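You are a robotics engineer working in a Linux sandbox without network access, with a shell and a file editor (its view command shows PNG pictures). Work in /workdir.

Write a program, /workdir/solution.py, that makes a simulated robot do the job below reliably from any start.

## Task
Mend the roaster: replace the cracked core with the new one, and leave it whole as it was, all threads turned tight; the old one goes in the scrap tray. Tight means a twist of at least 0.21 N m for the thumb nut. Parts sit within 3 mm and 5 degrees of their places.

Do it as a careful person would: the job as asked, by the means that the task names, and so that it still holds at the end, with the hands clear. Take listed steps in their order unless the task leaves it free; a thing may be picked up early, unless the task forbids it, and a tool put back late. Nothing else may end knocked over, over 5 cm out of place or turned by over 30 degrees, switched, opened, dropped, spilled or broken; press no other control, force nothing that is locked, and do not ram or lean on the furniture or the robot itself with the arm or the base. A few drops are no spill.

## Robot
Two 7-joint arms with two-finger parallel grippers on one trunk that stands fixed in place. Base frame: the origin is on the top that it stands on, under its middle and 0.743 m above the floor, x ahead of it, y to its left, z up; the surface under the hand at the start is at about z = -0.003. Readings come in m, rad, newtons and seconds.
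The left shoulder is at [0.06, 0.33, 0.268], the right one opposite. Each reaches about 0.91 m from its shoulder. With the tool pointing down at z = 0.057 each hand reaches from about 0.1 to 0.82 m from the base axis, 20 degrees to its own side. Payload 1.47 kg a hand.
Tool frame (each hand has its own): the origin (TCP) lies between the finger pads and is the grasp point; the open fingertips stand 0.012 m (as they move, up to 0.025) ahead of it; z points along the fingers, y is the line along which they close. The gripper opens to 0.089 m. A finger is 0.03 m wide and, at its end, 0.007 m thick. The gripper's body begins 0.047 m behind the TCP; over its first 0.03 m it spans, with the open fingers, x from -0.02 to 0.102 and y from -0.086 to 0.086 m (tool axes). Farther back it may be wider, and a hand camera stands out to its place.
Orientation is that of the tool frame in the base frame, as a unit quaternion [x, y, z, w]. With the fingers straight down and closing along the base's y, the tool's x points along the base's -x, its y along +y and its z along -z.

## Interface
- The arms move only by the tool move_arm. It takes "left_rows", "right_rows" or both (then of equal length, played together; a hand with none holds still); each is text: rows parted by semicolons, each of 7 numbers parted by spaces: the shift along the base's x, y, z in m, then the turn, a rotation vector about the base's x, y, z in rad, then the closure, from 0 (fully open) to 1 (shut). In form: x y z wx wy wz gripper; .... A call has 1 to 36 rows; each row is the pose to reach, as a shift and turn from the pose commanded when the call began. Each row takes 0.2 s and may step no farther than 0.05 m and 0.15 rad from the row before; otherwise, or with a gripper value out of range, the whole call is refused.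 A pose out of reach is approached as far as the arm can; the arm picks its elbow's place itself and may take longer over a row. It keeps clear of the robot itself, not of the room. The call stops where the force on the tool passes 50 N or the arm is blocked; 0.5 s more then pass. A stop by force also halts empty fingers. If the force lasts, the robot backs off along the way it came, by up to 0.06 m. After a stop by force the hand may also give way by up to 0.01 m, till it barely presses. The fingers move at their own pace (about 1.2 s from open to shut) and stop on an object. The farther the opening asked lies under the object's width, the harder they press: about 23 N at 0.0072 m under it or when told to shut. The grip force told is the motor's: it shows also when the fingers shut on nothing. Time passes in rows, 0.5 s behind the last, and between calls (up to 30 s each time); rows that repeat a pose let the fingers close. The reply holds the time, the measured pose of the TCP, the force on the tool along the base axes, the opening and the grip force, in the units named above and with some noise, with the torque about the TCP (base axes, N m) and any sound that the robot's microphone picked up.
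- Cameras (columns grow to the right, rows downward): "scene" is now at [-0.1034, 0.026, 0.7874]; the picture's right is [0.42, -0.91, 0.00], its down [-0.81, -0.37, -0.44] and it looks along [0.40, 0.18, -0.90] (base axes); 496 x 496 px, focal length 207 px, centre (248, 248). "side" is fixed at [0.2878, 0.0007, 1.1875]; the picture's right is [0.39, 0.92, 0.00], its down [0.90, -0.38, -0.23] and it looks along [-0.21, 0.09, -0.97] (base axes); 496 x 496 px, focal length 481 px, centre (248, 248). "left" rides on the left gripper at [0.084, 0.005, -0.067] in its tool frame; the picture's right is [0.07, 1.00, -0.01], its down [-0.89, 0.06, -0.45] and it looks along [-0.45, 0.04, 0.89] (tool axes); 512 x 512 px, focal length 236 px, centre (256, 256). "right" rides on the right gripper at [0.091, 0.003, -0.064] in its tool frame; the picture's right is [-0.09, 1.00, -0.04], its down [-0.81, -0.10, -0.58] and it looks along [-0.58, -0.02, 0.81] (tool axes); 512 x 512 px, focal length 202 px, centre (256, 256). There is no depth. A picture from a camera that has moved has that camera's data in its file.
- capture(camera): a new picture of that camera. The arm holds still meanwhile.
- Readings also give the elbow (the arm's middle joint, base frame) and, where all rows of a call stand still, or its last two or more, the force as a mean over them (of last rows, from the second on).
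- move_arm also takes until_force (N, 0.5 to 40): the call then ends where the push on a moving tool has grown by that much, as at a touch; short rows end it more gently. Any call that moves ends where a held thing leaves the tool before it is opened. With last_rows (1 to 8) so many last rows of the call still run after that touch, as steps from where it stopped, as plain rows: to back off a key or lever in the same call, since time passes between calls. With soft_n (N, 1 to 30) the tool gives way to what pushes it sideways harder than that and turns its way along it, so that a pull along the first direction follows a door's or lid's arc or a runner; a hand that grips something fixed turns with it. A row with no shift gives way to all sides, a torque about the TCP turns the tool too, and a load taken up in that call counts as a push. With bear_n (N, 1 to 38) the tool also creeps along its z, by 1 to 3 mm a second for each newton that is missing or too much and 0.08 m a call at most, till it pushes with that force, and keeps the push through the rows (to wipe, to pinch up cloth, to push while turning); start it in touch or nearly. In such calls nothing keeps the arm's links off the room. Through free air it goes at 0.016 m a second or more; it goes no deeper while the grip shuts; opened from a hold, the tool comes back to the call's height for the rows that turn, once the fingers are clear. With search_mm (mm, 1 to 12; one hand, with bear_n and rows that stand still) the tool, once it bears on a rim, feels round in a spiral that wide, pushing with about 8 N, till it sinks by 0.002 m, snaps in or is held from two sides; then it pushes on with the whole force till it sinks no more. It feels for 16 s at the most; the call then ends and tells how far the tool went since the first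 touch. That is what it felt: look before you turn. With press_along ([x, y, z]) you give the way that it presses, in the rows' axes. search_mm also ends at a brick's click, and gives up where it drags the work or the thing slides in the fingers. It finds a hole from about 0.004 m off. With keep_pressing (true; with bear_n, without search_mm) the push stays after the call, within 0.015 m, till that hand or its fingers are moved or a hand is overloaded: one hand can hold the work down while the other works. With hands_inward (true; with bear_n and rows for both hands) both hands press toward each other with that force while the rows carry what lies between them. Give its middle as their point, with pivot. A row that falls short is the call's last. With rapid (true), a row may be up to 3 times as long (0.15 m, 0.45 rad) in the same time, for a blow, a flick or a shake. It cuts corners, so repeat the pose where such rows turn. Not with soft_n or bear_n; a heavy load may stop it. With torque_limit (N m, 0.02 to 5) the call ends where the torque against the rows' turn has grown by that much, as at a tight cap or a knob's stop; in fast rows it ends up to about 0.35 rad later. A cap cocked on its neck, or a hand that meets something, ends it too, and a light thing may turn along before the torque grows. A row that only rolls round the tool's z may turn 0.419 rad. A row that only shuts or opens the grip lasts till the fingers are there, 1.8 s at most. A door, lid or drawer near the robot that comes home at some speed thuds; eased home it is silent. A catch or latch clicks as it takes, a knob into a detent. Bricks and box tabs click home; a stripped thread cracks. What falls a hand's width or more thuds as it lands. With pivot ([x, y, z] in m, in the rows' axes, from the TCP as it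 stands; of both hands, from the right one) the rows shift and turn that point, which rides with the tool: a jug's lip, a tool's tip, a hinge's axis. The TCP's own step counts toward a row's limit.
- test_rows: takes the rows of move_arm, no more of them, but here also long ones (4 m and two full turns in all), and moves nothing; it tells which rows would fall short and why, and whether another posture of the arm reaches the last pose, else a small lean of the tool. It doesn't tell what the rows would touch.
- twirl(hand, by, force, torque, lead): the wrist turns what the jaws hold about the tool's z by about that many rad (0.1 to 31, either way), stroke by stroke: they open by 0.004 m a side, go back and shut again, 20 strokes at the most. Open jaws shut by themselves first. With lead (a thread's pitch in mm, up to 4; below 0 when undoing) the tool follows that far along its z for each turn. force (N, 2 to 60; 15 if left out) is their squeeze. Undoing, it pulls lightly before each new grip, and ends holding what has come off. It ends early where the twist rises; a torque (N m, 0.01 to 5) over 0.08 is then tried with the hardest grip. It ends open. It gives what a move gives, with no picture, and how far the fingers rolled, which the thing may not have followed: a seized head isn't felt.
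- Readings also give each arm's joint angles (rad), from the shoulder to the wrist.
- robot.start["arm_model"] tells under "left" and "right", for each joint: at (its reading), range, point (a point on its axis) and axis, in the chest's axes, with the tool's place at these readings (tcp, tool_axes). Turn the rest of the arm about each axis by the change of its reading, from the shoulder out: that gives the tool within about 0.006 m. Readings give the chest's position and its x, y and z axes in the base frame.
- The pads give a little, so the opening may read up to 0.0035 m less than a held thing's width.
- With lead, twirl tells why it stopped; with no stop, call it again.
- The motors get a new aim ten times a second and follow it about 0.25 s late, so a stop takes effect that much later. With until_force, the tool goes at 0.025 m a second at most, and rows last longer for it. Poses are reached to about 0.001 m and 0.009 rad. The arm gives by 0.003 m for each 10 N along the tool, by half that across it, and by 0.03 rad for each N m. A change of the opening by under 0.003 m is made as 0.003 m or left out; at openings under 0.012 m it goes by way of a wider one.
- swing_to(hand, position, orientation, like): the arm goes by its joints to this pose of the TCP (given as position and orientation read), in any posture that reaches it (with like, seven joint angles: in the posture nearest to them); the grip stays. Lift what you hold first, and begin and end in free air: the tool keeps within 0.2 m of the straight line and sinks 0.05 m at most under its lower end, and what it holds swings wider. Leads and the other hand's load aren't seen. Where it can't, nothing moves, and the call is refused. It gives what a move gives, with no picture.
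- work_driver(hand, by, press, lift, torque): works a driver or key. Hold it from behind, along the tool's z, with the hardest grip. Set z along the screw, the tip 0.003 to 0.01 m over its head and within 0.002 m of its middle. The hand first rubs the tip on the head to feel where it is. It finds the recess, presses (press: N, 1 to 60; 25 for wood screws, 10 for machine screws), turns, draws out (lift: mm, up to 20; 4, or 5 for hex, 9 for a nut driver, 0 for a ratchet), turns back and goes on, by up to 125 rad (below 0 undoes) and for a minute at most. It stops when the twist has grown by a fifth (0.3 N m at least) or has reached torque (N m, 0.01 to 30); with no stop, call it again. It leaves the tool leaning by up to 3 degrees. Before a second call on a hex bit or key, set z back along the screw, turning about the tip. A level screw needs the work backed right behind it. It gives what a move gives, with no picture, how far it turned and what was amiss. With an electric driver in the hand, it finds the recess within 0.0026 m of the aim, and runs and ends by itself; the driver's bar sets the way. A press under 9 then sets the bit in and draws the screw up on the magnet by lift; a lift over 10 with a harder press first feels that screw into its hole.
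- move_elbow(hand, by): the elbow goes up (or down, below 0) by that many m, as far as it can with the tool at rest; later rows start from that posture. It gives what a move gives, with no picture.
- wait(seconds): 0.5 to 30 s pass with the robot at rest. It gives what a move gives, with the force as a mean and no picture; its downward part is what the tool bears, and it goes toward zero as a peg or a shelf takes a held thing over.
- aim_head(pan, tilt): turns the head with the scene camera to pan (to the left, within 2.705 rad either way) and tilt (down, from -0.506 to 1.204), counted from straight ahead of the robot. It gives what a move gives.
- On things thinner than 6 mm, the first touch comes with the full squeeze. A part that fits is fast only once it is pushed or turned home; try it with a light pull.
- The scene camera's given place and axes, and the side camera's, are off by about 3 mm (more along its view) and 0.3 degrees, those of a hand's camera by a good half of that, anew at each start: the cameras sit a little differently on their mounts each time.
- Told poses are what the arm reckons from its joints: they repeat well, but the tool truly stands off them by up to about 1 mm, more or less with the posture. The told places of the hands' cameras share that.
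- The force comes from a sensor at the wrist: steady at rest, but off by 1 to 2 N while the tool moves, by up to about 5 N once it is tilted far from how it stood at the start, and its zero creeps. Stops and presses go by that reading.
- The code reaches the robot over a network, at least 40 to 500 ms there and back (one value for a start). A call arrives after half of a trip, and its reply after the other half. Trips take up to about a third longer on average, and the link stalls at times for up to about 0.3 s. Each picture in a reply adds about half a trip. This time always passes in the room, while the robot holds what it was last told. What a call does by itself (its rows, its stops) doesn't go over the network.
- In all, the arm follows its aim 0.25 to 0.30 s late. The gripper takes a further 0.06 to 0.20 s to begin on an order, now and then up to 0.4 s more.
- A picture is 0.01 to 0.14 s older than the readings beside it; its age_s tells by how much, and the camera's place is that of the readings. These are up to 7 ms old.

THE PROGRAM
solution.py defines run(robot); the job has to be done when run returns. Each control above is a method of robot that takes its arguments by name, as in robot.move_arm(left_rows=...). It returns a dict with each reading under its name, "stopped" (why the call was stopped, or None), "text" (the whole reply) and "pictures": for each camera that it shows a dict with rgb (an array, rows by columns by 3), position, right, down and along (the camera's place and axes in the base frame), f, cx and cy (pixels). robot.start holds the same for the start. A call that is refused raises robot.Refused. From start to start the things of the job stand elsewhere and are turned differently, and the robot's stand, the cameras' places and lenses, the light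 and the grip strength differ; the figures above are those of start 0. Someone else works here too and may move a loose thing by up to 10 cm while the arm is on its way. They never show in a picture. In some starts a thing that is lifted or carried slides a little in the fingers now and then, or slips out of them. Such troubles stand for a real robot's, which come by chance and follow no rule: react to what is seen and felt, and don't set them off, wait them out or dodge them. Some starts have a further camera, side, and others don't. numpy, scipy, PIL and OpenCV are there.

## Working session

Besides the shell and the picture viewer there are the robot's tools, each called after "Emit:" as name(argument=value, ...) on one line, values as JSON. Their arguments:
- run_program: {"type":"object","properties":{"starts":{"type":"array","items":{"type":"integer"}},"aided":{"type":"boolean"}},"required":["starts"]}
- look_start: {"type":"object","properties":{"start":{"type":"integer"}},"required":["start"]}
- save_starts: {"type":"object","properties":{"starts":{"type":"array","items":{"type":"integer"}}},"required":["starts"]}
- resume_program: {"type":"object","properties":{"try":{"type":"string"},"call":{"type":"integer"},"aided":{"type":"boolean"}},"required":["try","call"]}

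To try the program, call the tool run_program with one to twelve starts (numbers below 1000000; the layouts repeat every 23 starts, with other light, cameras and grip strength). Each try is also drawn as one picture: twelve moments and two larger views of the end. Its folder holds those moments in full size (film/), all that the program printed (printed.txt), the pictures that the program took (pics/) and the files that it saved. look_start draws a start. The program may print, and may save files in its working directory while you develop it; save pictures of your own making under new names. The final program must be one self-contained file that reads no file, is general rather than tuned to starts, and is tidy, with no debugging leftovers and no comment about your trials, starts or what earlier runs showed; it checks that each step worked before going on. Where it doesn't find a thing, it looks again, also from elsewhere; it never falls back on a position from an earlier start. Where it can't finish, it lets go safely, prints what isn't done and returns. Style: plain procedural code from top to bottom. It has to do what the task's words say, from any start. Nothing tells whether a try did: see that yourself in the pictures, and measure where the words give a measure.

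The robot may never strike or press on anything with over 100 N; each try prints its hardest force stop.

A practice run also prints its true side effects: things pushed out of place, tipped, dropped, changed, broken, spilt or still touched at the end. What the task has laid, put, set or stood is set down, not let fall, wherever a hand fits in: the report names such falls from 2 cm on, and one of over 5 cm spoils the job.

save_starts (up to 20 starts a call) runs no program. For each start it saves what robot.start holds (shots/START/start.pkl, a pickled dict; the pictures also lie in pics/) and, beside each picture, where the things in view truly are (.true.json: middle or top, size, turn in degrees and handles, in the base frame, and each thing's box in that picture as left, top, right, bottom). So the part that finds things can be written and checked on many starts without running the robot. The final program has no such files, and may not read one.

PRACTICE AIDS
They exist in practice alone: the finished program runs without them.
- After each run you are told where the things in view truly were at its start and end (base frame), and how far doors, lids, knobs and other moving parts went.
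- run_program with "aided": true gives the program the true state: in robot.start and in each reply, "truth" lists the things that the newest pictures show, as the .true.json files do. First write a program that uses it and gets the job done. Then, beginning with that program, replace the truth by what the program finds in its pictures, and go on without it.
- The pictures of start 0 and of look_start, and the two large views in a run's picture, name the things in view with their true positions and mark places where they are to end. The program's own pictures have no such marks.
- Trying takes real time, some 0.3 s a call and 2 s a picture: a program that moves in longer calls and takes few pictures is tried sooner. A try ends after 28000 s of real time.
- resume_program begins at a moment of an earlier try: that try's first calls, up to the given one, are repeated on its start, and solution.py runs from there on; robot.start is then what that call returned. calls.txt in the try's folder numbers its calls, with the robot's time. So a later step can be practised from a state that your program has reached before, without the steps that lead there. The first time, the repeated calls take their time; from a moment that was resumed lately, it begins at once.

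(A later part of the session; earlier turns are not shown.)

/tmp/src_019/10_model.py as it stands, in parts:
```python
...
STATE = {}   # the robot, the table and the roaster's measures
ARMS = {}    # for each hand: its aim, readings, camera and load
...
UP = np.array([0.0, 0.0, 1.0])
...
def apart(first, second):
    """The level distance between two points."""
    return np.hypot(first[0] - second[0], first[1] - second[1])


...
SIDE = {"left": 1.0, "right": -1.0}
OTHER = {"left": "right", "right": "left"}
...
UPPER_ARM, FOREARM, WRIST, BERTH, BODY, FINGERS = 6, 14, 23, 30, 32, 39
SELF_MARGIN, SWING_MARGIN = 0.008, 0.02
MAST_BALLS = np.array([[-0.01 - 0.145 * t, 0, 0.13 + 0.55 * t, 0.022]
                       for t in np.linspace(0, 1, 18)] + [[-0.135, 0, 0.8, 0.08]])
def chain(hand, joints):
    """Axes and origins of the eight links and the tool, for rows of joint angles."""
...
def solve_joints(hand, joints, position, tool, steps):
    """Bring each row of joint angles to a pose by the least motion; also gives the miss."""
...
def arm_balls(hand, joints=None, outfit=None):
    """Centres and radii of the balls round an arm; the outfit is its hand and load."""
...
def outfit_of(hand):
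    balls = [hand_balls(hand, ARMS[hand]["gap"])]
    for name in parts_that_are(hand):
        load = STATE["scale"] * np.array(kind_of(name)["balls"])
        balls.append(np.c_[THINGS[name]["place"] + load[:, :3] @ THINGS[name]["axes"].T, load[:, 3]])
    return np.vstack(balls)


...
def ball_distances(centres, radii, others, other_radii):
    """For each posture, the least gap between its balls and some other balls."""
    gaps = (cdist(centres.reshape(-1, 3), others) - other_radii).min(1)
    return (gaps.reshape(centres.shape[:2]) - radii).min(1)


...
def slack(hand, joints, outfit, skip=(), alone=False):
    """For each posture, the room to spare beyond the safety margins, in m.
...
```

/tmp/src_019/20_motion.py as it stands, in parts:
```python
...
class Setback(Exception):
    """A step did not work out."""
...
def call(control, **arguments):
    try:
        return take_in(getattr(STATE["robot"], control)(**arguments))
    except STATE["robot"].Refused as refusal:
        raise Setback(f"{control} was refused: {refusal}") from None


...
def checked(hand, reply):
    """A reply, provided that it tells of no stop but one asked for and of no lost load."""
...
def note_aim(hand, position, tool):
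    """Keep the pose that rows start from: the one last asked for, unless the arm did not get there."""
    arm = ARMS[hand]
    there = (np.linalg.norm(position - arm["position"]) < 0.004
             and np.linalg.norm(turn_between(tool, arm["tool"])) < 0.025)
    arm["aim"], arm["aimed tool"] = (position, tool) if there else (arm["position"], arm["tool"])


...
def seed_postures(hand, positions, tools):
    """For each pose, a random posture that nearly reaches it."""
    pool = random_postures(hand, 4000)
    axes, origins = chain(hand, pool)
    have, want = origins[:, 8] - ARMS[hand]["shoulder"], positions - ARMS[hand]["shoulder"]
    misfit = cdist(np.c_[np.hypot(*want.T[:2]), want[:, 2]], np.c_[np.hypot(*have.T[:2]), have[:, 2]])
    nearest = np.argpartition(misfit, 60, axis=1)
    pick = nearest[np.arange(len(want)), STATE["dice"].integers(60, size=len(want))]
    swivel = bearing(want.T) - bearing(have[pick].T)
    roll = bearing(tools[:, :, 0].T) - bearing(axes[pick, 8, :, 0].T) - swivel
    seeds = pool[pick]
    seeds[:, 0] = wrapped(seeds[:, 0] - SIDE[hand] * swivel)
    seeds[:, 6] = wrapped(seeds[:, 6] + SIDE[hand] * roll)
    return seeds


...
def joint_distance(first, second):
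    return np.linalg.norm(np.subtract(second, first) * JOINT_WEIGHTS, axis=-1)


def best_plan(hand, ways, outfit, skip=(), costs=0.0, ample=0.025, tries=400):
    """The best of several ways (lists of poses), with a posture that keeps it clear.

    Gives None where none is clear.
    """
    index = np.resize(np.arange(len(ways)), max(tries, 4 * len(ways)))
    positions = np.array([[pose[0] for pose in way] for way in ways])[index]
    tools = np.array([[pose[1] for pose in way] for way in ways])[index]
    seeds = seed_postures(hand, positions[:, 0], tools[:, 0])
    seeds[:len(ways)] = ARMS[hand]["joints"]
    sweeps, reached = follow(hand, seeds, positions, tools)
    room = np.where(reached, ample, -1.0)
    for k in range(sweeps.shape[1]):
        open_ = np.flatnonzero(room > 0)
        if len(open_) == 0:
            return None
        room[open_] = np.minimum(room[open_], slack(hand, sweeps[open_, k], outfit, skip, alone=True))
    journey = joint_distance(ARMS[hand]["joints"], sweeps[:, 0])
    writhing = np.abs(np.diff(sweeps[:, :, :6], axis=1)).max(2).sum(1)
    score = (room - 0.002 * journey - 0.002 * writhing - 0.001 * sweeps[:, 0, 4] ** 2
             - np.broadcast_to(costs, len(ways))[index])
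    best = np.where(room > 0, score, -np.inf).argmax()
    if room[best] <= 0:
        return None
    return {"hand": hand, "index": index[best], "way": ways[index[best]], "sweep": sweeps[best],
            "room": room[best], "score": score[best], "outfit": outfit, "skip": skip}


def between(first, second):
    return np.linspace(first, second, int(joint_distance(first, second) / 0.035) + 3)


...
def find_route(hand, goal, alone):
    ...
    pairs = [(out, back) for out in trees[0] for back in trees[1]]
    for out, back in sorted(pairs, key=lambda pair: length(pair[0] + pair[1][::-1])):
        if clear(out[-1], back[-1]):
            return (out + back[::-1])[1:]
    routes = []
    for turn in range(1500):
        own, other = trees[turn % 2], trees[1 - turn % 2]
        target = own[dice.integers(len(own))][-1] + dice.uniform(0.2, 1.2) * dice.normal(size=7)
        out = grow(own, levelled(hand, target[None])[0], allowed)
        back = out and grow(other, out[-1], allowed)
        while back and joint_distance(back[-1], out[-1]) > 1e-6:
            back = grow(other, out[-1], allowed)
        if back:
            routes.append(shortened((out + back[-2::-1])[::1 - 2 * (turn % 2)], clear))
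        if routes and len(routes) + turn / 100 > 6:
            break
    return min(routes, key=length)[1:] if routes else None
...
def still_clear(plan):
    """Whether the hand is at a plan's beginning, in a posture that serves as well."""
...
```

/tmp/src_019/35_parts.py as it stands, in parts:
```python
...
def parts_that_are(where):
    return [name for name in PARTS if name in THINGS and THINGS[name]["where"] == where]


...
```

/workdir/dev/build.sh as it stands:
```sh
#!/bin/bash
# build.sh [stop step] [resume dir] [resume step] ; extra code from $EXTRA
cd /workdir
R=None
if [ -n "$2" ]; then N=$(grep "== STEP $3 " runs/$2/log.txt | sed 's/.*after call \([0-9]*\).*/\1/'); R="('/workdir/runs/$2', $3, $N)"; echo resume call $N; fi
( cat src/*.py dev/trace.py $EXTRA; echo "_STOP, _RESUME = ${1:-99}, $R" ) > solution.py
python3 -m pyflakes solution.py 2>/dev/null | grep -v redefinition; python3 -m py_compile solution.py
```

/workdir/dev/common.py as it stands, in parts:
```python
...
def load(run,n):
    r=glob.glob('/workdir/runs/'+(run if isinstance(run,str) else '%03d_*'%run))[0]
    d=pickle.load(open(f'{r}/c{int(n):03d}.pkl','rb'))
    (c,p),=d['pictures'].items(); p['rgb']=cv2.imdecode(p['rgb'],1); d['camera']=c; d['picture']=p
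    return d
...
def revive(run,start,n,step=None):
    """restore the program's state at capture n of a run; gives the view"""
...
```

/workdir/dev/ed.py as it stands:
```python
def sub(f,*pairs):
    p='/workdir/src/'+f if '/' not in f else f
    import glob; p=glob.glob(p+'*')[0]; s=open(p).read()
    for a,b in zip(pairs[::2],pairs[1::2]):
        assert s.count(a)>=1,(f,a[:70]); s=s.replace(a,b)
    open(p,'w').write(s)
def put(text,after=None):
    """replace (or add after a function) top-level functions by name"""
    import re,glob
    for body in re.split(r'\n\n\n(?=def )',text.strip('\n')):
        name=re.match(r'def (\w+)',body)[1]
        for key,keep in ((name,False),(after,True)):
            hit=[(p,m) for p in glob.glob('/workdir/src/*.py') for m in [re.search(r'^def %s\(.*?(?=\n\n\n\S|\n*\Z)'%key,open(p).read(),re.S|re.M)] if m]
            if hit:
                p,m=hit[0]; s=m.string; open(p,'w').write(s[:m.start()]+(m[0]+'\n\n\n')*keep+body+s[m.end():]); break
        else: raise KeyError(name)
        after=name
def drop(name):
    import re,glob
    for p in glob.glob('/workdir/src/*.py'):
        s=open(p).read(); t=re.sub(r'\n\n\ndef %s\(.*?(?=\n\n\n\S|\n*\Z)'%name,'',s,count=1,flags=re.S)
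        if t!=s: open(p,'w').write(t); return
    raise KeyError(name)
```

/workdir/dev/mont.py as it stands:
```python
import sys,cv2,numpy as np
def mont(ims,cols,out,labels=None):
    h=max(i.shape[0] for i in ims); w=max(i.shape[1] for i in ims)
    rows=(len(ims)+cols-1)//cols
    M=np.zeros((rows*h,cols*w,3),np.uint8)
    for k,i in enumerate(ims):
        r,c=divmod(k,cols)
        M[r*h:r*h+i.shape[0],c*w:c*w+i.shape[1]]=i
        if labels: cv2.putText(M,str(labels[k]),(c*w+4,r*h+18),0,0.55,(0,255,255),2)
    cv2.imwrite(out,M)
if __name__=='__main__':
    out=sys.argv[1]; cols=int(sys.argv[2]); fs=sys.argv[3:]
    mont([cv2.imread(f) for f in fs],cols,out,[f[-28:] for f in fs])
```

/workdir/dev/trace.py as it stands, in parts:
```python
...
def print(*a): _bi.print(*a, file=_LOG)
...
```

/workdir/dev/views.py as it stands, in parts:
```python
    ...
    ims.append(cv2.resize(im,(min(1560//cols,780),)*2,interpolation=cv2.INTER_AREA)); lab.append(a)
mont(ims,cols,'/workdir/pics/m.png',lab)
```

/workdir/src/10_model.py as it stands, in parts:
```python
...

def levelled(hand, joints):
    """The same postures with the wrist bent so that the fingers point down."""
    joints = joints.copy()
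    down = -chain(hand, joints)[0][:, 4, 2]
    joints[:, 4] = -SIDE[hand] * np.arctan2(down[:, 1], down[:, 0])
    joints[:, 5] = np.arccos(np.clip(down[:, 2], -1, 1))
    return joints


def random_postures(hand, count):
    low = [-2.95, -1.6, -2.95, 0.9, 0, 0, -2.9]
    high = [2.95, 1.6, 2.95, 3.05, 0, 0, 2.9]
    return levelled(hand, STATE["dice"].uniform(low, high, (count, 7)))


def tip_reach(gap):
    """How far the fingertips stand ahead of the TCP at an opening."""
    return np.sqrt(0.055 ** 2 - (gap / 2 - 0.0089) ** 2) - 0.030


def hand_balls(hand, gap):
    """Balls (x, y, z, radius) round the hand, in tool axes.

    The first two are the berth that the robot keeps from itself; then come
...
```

```bash
cd /workdir && cat > dev/t_sw.py <<'E'
exec(open('/workdir/dev/common.py').read())
revive(19,13,0,0)
D=sum([pickle.load(open(f,'rb')) for f in sorted(glob.glob('/workdir/runs/%s/swings.pkl'%sys.argv[1]))],[])
import collections
print(collections.Counter(d[5][:70] for d in D))
rows=[]
for h,a,b,e,oj,res,dt in D:
    ARMS[OTHER[h]]['joints']=oj
    P=between(a,b); ax,o=chain(h,P); tcp=o[:,8]; lean=np.arccos(np.clip(-ax[:,8,2,2],-1,1)); c,r=arm_balls(h,P); c2,r2=arm_balls(OTHER[h])
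    f=dict(mast=ball_distances(c[:,6:],r[6:],MAST_BALLS[:,:3],MAST_BALLS[:,3]).min(),oth=ball_distances(c[:,6:],r[6:],c2[0],r2).min(),own=(np.linalg.norm(c[:, WRIST:, None] - c[:, None, :FOREARM], axis=3)- r[WRIST:, None] - r[:FOREARM]).min(),
      lean=lean.max(),dev=cdist(tcp,np.linspace(tcp[0],tcp[-1],12)).min(1).max(),zmax=tcp[:,2].max(),sh=apart(tcp.T,ARMS[h]['shoulder']).min(),dq=np.abs(e-b).max(),dt=dt)
    if res=='ok': rows.append(list(f.values()))
    if res!='ok' or f['dq']>0.2 and abs(b[1])>0.1: print(h[0],res[:30] if res=='ok' else res[22:34],a.round(2),b.round(2),' '.join(f'{k}{v:.2f}' for k,v in f.items()), tcp[-1].round(2))
print(list(f)); print(np.percentile(rows,[0,1,3,10,50,90,100],axis=0).round(3))
E
python3 dev/t_sw.py '02[01]_*' | sed 's/  */ /g' | head -60
```

```text
Counter({'ok': 671, 'swing_to was refused: it found no way there; nothing moved': 7})
l ok [-0.21 -0.56 0.61 1.78 0.32 1.83 1.29] [-0.73 -0.92 0.76 1.39 0.83 2.31 -0.05] mast0.05 oth0.28 own0.21 lean0.06 dev0.03 zmax0.51 sh0.32 dq0.24 dt2.40 [ 0.17 -0.01 0.5 ]
r it found no [ 0.23 -0.43 0.36 1.66 0.16 1.88 0.27] [ 0.36 -1.16 -0.12 1.56 -0.29 2.72 1.17] mast0.20 oth0.05 own0.13 lean0.13 dev0.06 zmax0.56 sh0.03 dq0.90 dt0.00 [-0.02 -0.44 0.53]
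r ok [ 0.4 -0.69 -0.51 1.24 -0.51 2.46 -0.26] [ 0.94 -1.06 -0.72 1.36 -1.04 2.42 -1.31] mast0.20 oth0.07 own0.22 lean0.03 dev0.02 zmax0.58 sh0.23 dq0.35 dt3.30 [ 0.18 -0.7 0.48]
l ok [-0.6 -0.56 1.46 1.17 0.6 1.97 1.92] [-1.03 -1.15 0.42 1.51 0.81 2.6 2.75] mast0.02 oth0.06 own0.17 lean0.14 dev0.07 zmax0.51 sh0.28 dq4.09 dt5.50 [0.16 0.07 0.51]
l ok [-1.76 -1.01 -0.53 1.96 -0.51 2.07 -1.83] [-1.72 -1.29 0.22 1.43 0.97 2.88 -0.65] mast0.05 oth0.16 own0.15 lean0.30 dev0.12 zmax0.55 sh0.02 dq0.25 dt2.70 [0.24 0.1 0.5 ]
r it found no [ 1.94 -0.36 -0.7 1.35 -0.26 2.05 -1.52] [ 1.45 -0.61 -0.05 0.86 -0.12 2.89 -1.34] mast0.20 oth0.12 own0.15 lean0.06 dev0.04 zmax0.64 sh0.04 dq0.84 dt0.00 [ 0.08 -0.37 0.64]
l ok [-2.34 -1.17 -0.36 2.57 -0.34 1.7 1.62] [-1.8 -1.56 0.27 2.06 0.52 2.58 0.56] mast0.07 oth0.04 own0.05 lean0.13 dev0.10 zmax0.42 sh0.04 dq0.60 dt2.50 [0.22 0.23 0.4 ]
l ok [-2.42 -0.37 -0.39 1.34 -0.16 2.13 2.01] [-2.16 -0.99 -0.28 1.31 -0.62 2.73 2.82] mast0.07 oth0.11 own0.16 lean0.04 dev0.03 zmax0.59 sh0.17 dq2.47 dt4.20 [0.01 0.14 0.56]
l ok [-0.54 -0.5 1.4 1.03 0.59 2.12 2.83] [-1.63 -1.17 0.83 1.44 1.15 2.3 1.81] mast0.04 oth0.03 own0.23 lean0.09 dev0.06 zmax0.52 sh0.44 dq0.21 dt2.80 [0.43 0.09 0.42]
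l ok [-0.55 -0.97 0.8 1.77 0.72 2.04 2.61] [-1.82 -1.47 0.61 2.03 0.9 2.33 2.36] mast0.02 oth0.18 own0.11 lean0.02 dev0.04 zmax0.42 sh0.30 dq0.32 dt2.20 [0.36 0.28 0.36]
r ok [-2.62 -0.65 -0.23 2.09 -0.14 1.69 -0.42] [-2.19 -1.17 -0.07 1.47 -0.2 2.84 -0.79] mast0.15 oth0.02 own0.13 lean0.01 dev0.07 zmax0.54 sh0.06 dq2.59 dt3.90 [ 0.11 -0.19 0.53]
l it found no [-2.15 -1.68 -0.4 2.62 -0.48 2.15 0.57] [-2.39 -1.68 -0.16 1.93 -0.57 2.85 1.5 ] mast0.06 oth0.13 own0.04 lean0.03 dev0.04 zmax0.39 sh0.13 dq0.92 dt0.00 [0.15 0.1 0.39]
l ok [-2.28 -0.33 -1.15 1.54 -0.3 1.74 -1.83] [-1.68 -1.02 -0.17 1.41 -0.36 2.71 -0.97] mast0.02 oth0.11 own0.14 lean0.13 dev0.12 zmax0.56 sh0.13 dq0.93 dt2.20 [-0.03 0.23 0.56]
l ok [-2.33 -0.82 -0.35 1.27 -0.5 2.6 -2.69] [-2.29 -1.29 0.37 1.51 0.99 2.72 -1.07] mast0.08 oth0.16 own0.15 lean0.17 dev0.08 zmax0.59 sh0.06 dq0.96 dt3.60 [0.37 0.29 0.48]
l ok [-1.22 -0.95 -0.07 1.45 -0.13 2.64 -0.56] [-0.15 -1.17 0.54 1.79 0.71 2.33 -0.85] mast0.03 oth0.03 own0.15 lean0.07 dev0.10 zmax0.57 sh0.03 dq0.31 dt2.70 [0.02 0.06 0.45]
r it found no [-1.16 -0.62 0.46 1.36 0.36 2.32 -0.74] [-0.67 -0.37 0.16 0.68 0.18 2.82 1.32] mast0.15 oth0.18 own0.16 lean0.01 dev0.02 zmax0.66 sh0.07 dq2.06 dt0.00 [ 0.13 -0.31 0.66]
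l ok [-0.88 -0.37 0.66 1.32 0.26 2.1 1.32] [-0.13 -0.87 0.23 1.46 0.3 2.52 2.71] mast0.13 oth0.47 own0.18 lean0.05 dev0.04 zmax0.57 sh0.12 dq0.39 dt3.10 [0.07 0.21 0.57]
r ok [-1.92 0.13 -0.28 1.09 0.04 1.93 -2.35] [-2.16 -0.98 -0.31 1.71 -0.37 2.36 -1.43] mast0.07 oth0.10 own0.17 lean0.02 dev0.06 zmax0.56 sh0.16 dq0.37 dt2.40 [-0.08 -0.25 0.52]
l ok [-0.91 -0.79 -0.26 1.07 -0.55 2.79 1.33] [-0.97 -1.52 -0.66 1.43 -1.66 2.48 2.24] mast0.03 oth0.27 own0.16 lean0.10 dev0.05 zmax0.61 sh0.16 dq0.38 dt2.80 [-0.43 0.16 0.34]
r ok [-1.27 -0.48 0.25 2.01 0.11 1.6 0.63] [-0.71 -1.83 -0.06 2.16 -0.16 2.81 2.73] mast0.02 oth0.16 own0.06 lean0.11 dev0.10 zmax0.46 sh0.00 dq1.65 dt2.10 [-0.1 -0.23 0.35]
r it found no [-2.12 -1.46 -0.47 2.35 -0.56 2.15 1.08] [-2.29 -1.29 0.04 1.5 0.17 2.93 1.55] mast0.08 oth0.12 own0.11 lean0.11 dev0.04 zmax0.50 sh0.11 dq0.85 dt0.00 [ 0.21 -0.2 0.5 ]
r ok [-0.82 -0.98 0.18 2.08 0.17 2.03 2.37] [-0.79 -1.61 0.18 2.28 0.28 2.45 2.82] mast0.04 oth0.06 own0.05 lean0.00 dev0.02 zmax0.45 sh0.08 dq3.37 dt7.80 [ 0.07 -0.22 0.37]
l ok [-1.46 -0.84 0.7 1.29 0.78 2.39 -2.69] [-0.64 -1.19 0.39 1.61 0.71 2.58 -2.88] mast0.02 oth0.17 own0.14 lean0.03 dev0.04 zmax0.54 sh0.25 dq0.80 dt3.00 [0.07 0.08 0.5 ]
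r ok [-0.17 -0.52 0.06 1.56 0.04 2.09 0.33] [ 0.2 -0.96 -0.79 1.21 -1.04 2.4 -1.54] mast0.19 oth0.34 own0.24 lean0.20 dev0.09 zmax0.60 sh0.20 dq0.44 dt4.20 [-0.12 -0.69 0.5 ]
r it found no [ 0.34 -0.87 -0.19 1.52 -0.23 2.46 -2.3 ] [ 0.53 -0.5 0.09 0.8 0.15 2.84 -2.84] mast0.19 oth0.36 own0.16 lean0.02 dev0.02 zmax0.65 sh0.02 dq0.73 dt0.00 [ 0.04 -0.29 0.65]
r ok [ 0.34 -0.87 -0.19 1.52 -0.23 2.46 -2.3 ] [ 1.42 -1.22 -0.27 1.21 -1.58 2.89 -2.13] mast0.20 oth0.36 own0.18 lean0.16 dev0.06 zmax0.57 sh0.10 dq0.85 dt2.30 [ 0.17 -0.7 0.5 ]
l ok [-0.68 -1.26 0.27 2.38 0.29 2. -1.83] [-1.47 -1.07 0.54 1.67 0.68 2.35 -2.71] mast0.03 oth0.28 own0.04 lean0.03 dev0.02 zmax0.49 sh0.14 dq0.48 dt1.90 [0.31 0.23 0.49]
r it found no [-2.4 -0.65 -0.66 2.11 -0.39 1.57 -0.42] [-2.26 -1.24 -0.05 1.91 -0.07 2.47 -0.36] mast0.12 oth0.03 own0.12 lean0.08 dev0.06 zmax0.48 sh0.04 dq0.89 dt0.00 [ 0.06 -0.29 0.48]
['mast', 'oth', 'own', 'lean', 'dev', 'zmax', 'sh', 'dq', 'dt']
[[ 0.013 0.022 0.017 0.001 0.001 0.142 0.003 0.002 1.2 ]
 [ 0.022 0.031 0.043 0.001 0.001 0.265 0.013 0.003 1.2 ]
 [ 0.03 0.041 0.077 0.002 0.002 0.325 0.038 0.005 1.3 ]
 [ 0.042 0.053 0.152 0.003 0.004 0.38 0.108 0.006 1.5 ]
 [ 0.141 0.161 0.232 0.017 0.02 0.509 0.343 0.03 2.1 ]
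 [ 0.199 0.324 0.259 0.11 0.083 0.63 0.471 0.127 2.9 ]
 [ 0.291 0.469 0.272 0.356 0.157 0.673 0.605 4.087 25. ]]
```

```bash
cd /workdir && cat > dev/t_sw2.py <<'E'
exec(open('/workdir/dev/common.py').read())
revive(19,13,0,0)
D=sum([pickle.load(open(f,'rb')) for f in sorted(glob.glob('/workdir/runs/%s/swings.pkl'%sys.argv[1]))],[])
R=[]
for h,a,b,e,oj,res,dt in D:
    o=chain(h,np.array([b,e]))[1]
    R.append([*b,apart(o[0,8],ARMS[h]['shoulder']),o[0,8,2],np.linalg.norm(o[0,4]-o[1,4]) if res=='ok' else 1,np.abs(e-b).max()])
R=np.array(R); im=np.full((450,1500,3),255,np.uint8)
for k,(i,j,xr,yr) in enumerate([(7,8,(0,.7),(0.1,.7)),(1,5,(-2,1),(0.5,3.1)),(2,4,(-2.5,2.5),(-2,2))]):
    for r in R[np.argsort(R[:,9])]:
        col=(0,0,0) if r[9]==1 else (0,0,255) if r[9]>.05 or r[10]>1 else (0,160,255) if r[9]>.025 else (0,200,0) if r[9]>.012 else (230,190,190)
        cv2.circle(im,(int(500*k+(r[i]-xr[0])/(xr[1]-xr[0])*490),int(440-(r[j]-yr[0])/(yr[1]-yr[0])*430)),4,col,-1)
    for t in np.linspace(0,1,6)[:-1]:
        cv2.putText(im,'%.2f'%(xr[0]+t*(xr[1]-xr[0])),(int(500*k+t*490),447),0,.4,0); cv2.putText(im,'%.2f'%(yr[0]+t*(yr[1]-yr[0])),(500*k,int(435-t*430)),0,.4,0)
cv2.imwrite('/workdir/pics/m.png',im)
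E
python3 dev/t_sw2.py '02[01]_*'
```

```text
(no output)
```

View /workdir/pics/m.png

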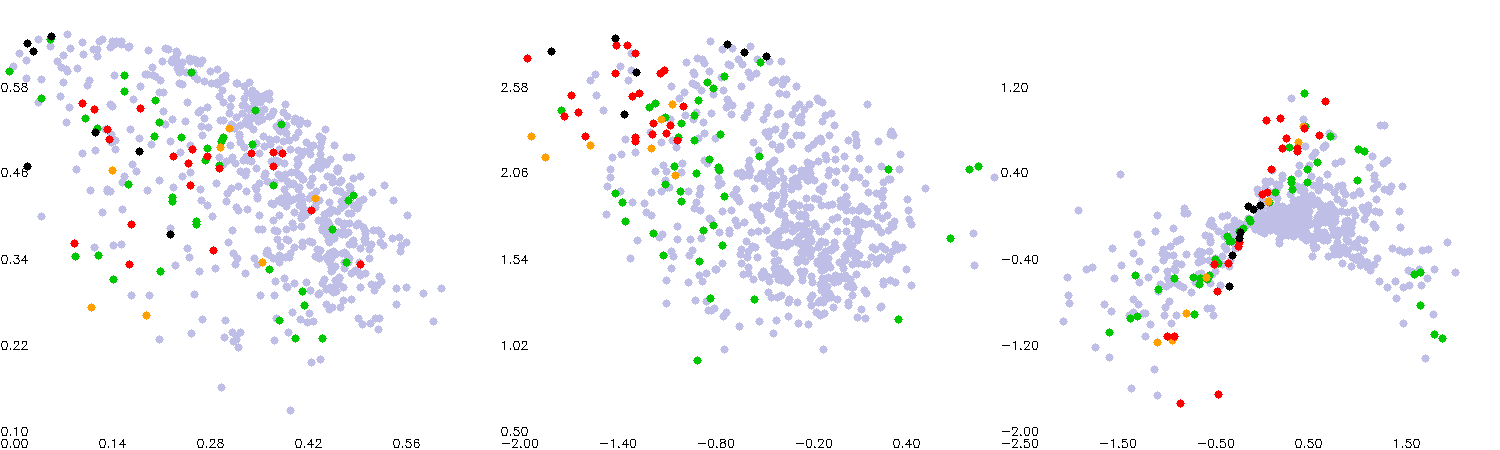

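```bash
cd /workdir && python3 - <<'E'
exec(open('dev/ed.py').read())
put('''
def levelled(hand, joints):
    """Much the same postures, with the fingers down and the upper arm not quite upright."""
    joints = np.array(joints)
    joints[:, 1] = np.copysign(np.maximum(np.abs(joints[:, 1]), 0.09), joints[:, 1])
    down = -chain(hand, joints)[0][:, 4, 2]
    joints[:, 4] = -SIDE[hand] * np.arctan2(down[:, 1], down[:, 0])
    joints[:, 5] = np.arccos(np.clip(down[:, 2], -1, 1))
    return joints


def is_easy(joints):
    """Which postures are well away from the wrist's singularity and from a flipped shoulder."""
    return ((np.abs(joints[..., 2]) < 1.8) & (np.abs(joints[..., 4]) < 1.4)
            & (np.abs(joints[..., 5] - 1.15) < 0.9))


def random_postures(hand, count):
    low = [-2.95, -1.6, -1.8, 0.9, 0, 0, -2.9]
    high = [2.95, 1.3, 1.8, 3.05, 0, 0, 2.9]
    postures = levelled(hand, STATE["dice"].uniform(low, high, (count, 7)))
    return postures[is_easy(postures)]
''',after='levelled')
put('''
def path_through(stops):
    """Postures close together along the swings from each stop to the next."""
    return np.vstack([np.linspace(first, second, int(joint_distance(first, second) / 0.035) + 3)
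                      for first, second in zip(stops, stops[1:])])


def is_gentle(hand, first, second):
    """Whether a swing keeps the tool near its straight line, and a load upright."""
    axes, origins = chain(hand, np.linspace(first, second, 9))
    tcp, lean = origins[:, 8], np.arccos(np.clip(-axes[:, 8, 2, 2], -1, 1))
    return (tcp[:, 2].min() > min(tcp[0, 2], tcp[-1, 2]) - 0.035
            and cdist(tcp, np.linspace(tcp[0], tcp[-1], 12)).min(1).max() < 0.15
            and lean.max() < max(lean[0], lean[-1]) + (0.15 if parts_that_are(hand) else 0.4))


def legs(hand, first, second):
    """The stops of the fewest gentle swings from one posture to another, or None."""
    for count in range(1, 5):
        stops = np.linspace(first, second, count + 1)
        stops[1:-1] = levelled(hand, stops[1:-1])
        if is_easy(stops[1:-1]).all() and all(is_gentle(hand, *ends) for ends in zip(stops, stops[1:])):
            return stops
    return None


def swing_is_clear(hand, first, second, outfit, alone):
    """Whether the way from one posture to another keeps its distance from everything."""
    stops = legs(hand, first, second)
    if stops is None:
        return False
    path = path_through(stops)
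    steps = np.arange(len(path))
    for some in (np.r_[steps[::5], -1], steps):
        room = slack(hand, path[some], outfit, alone=alone)
        eased = np.minimum(room[0] + 0.002 * steps, room[-1] + 0.002 * steps[::-1]) - 0.004
        wanted = np.clip(min(room[0], room[-1]) - 0.002, 0.008, SWING_MARGIN)
        if (room < np.minimum(eased, wanted)[some]).any():
            return False
    return True


def grow(hand, tree, target, allowed):
    """Add a step toward a posture to a tree of routes; gives the new route, if any."""
    route = tree[joint_distance([route[-1] for route in tree], target).argmin()]
    distance = joint_distance(route[-1], target)
    if distance > 0.7:
        target = levelled(hand, [route[-1] + (target - route[-1]) * 0.55 / distance])[0]
    if allowed(route[-1], target):
        tree.append(route + [target])
        return tree[-1]
    return None


def shortened(stops, clear):
    """A route without the stops that can be passed by."""
    route, here = [stops[0]], 0
    while here < len(stops) - 1:
        here = next(k for k in range(len(stops) - 1, here, -1)
                    if k == here + 1 or clear(stops[here], stops[k]))
        route.append(stops[here])
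    return route


def route_length(stops):
    return (0.3 + joint_distance(stops[:-1], stops[1:])).sum()


def find_route(hand, goal, alone, patience=1200):
    """The stops on the way to a posture: by way of lifts, or else by two random trees that meet."""
    outfit, dice, ends = outfit_of(hand), STATE["dice"], np.array([ARMS[hand]["joints"], goal])
    least = np.clip(slack(hand, ends, outfit, alone=alone).min(), 0.008, SWING_MARGIN)

    def clear(first, second):
        return swing_is_clear(hand, first, second, outfit, alone)

    def allowed(first, second):
        return (is_easy(second) and slack(hand, second, outfit, alone=alone)[0] >= least
                and clear(first, second))

    axes, origins = chain(hand, ends)
    lifts = np.outer([0.04, 0.08, 0.13, 0.19, 0.26], UP)
    trees = [[[end]] + [[end, up] for up in solve_joints(hand, [end] * 5, tcp + lifts, tool, 6)[0]
                        if allowed(end, up)]
             for end, tcp, tool in zip(ends, origins[:, 8], axes[:, 8])]
    pairs = sorted(((out, back[::-1]) for out in trees[0] for back in trees[1]),
                   key=lambda pair: route_length(pair[0] + pair[1]))
    routes = next(([out + home] for out, home in pairs if clear(out[-1], home[0])), [])
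    for turn in range(0 if routes else patience):
        own, other = trees[turn % 2], trees[1 - turn % 2]
        target = own[dice.integers(len(own))][-1] + dice.uniform(0.15, 0.9) * dice.normal(size=7)
        out = back = grow(hand, own, levelled(hand, [target])[0], allowed)
        for _ in range(12):
            back = back and grow(hand, other, out[-1], allowed)
            if back and back[-1] is out[-1]:
                routes.append(shortened((out + back[-2::-1])[::1 - 2 * (turn % 2)], clear))
                break
        if routes and len(routes) + turn / 100 > 6:
            break
    if not routes:
        return None
    best = min(routes, key=route_length)
    return [ends[0]] + [stop for pair in zip(best, best[1:]) for stop in legs(hand, *pair)[1:]]


def swing_along(hand, route):
    """Swing through the stops of a route; False where the arm strays from it."""
    for joints in route[1:]:
        axes, origins = chain(hand, joints)
        orientation = Rotation.from_matrix(axes[0, 8]).as_quat()
        reply = call("swing_to", hand=hand, position=origins[0, 8].round(5).tolist(),
                     orientation=orientation.round(6).tolist(), like=joints.round(4).tolist())
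        note_aim(hand, origins[0, 8], axes[0, 8])
        checked(hand, reply)
        if np.abs(ARMS[hand]["joints"] - joints).max() > 0.14:
            return False
    return True


def make_way(hand, postures, outfit):
    """Take the other arm out of the space that this one needs; False where it is still in it."""
    other = OTHER[hand]
    centres, radii = arm_balls(hand, postures, outfit)
    needed = (centres[:, UPPER_ARM:].reshape(-1, 3), np.tile(radii[UPPER_ARM:], len(postures)))

    def distances(joints):
        own, own_radii = arm_balls(other, joints)
        return np.concatenate([ball_distances(own[k:k + 40, UPPER_ARM:], own_radii[UPPER_ARM:], *needed)
                               for k in range(0, len(own), 40)])

    now = ARMS[other]["joints"]
    present = distances(now)[0]
    if present > 0.045:
        return True
    near = levelled(other, now + STATE["dice"].normal(size=(400, 7)) * 0.5)
    rests = np.vstack([near[is_easy(near)], random_postures(other, 800)])
    rests[:, 6] = np.clip(now[6], -2.7, 2.7)
    room = slack(other, rests, outfit_of(other))
    usable = (room > 0.004) & (chain(other, rests)[1][:, 8, 2] > 0.22)
    rests, room = rests[usable], room[usable]
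    gaps = distances(np.vstack([rests, now]))[:-1]
    score = (np.minimum(gaps, 0.07) + 0.2 * np.minimum(gaps, 0.15) + np.minimum(room, 0.025)
             - 0.012 * joint_distance(now, rests))
    score[gaps < present + 0.008] = -np.inf
    for patience in (100, 100, 300, 300, 1200):
        if score.max(initial=-np.inf) == -np.inf:
            break
        rest = rests[score.argmax()]
        route = find_route(other, rest, False, patience)
        if route and swing_along(other, route):
            break
        score -= 0.03 * (joint_distance(rests, rest) < 0.8) * (route is None)
    return distances(ARMS[other]["joints"])[0] >= SELF_MARGIN


def travel(plan):
    """Swing to the beginning of a plan, with the other arm out of the way."""
    hand, sweep = plan["hand"], plan["sweep"]
    outfit = np.vstack([outfit_of(hand), plan["outfit"]])
    for _ in range(6):
        route = find_route(hand, sweep[0], alone=True)
        if route and not make_way(hand, np.vstack([path_through(route)[::4], sweep]), outfit):
            route = make_way(hand, sweep, outfit) and find_route(hand, sweep[0], alone=False)
        if not route:
            break
        if swing_along(hand, route) or still_clear(plan):
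            return
    raise Setback(f"the {hand} arm finds no clear route")
''',after='between')
drop('between')
sub('20','''    room = np.where(reached, ample, -1.0)''','''    room = np.where(reached & is_easy(sweeps[:, 0]), ample, -1.0)''',
'''    score = (room - 0.002 * journey - 0.002 * writhing - 0.001 * sweeps[:, 0, 4] ** 2
''','''    twisting = (sweeps[:, 0, [2, 4]] ** 2).sum(1) + 2 * (np.abs(sweeps[:, 0, 1]) < 0.07)
    score = (room - 0.003 * journey - 0.002 * writhing - 0.001 * twisting
''','pool = random_postures(hand, 4000)','pool = random_postures(hand, 6000)')
E
grep -n "^def " src/20_motion.py | tr '\n' ' ' | cut -c1-1500; ls dev
```

```text
9:def take_in(reply): 22:def call(control, **arguments): 29:def grips(hand): 35:def checked(hand, reply): 45:def note_aim(hand, position, tool): 53:def closure_for(gap): 57:def play(hand, rows, **options): 73:def move(hand, position=None, tool=None, gap=None, step=0.04, rest=0, **options): 85:def rise(hand, distance, step=0.02, **options): 89:def lower(hand, distance, step=0.0015): 101:def seed_postures(hand, positions, tools): 117:def follow(hand, joints, positions, tools): 133:def joint_distance(first, second): 137:def best_plan(hand, ways, outfit, skip=(), costs=0.0, ample=0.025, tries=400): 166:def path_through(stops): 172:def is_gentle(hand, first, second): 181:def legs(hand, first, second): 191:def swing_is_clear(hand, first, second, outfit, alone): 207:def grow(hand, tree, target, allowed): 219:def find_route(hand, goal, alone, patience=1200): 256:def shortened(stops, clear): 266:def route_length(stops): 270:def swing_along(hand, route): 284:def make_way(hand, postures, outfit): 320:def travel(plan): 335:def still_clear(plan): 
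build.sh
common.py
drift.pkl
ed.py
fingers.py
kin.py
log.sh
measure.py
mk_routes.py
mont.py
moved.py
nutz.py
ortho.py
routes.pkl
show.py
slides.py
sum.sh
t1.py
t_drift.py
t_lid.py
t_nutres.py
t_route.py
t_sw.py
t_sw2.py
t_traycol.py
tables.pkl
trace.py
views.py
x_swing.py
```

```bash
cd /workdir && dev/build.sh 0
```

```text
(no output)
```

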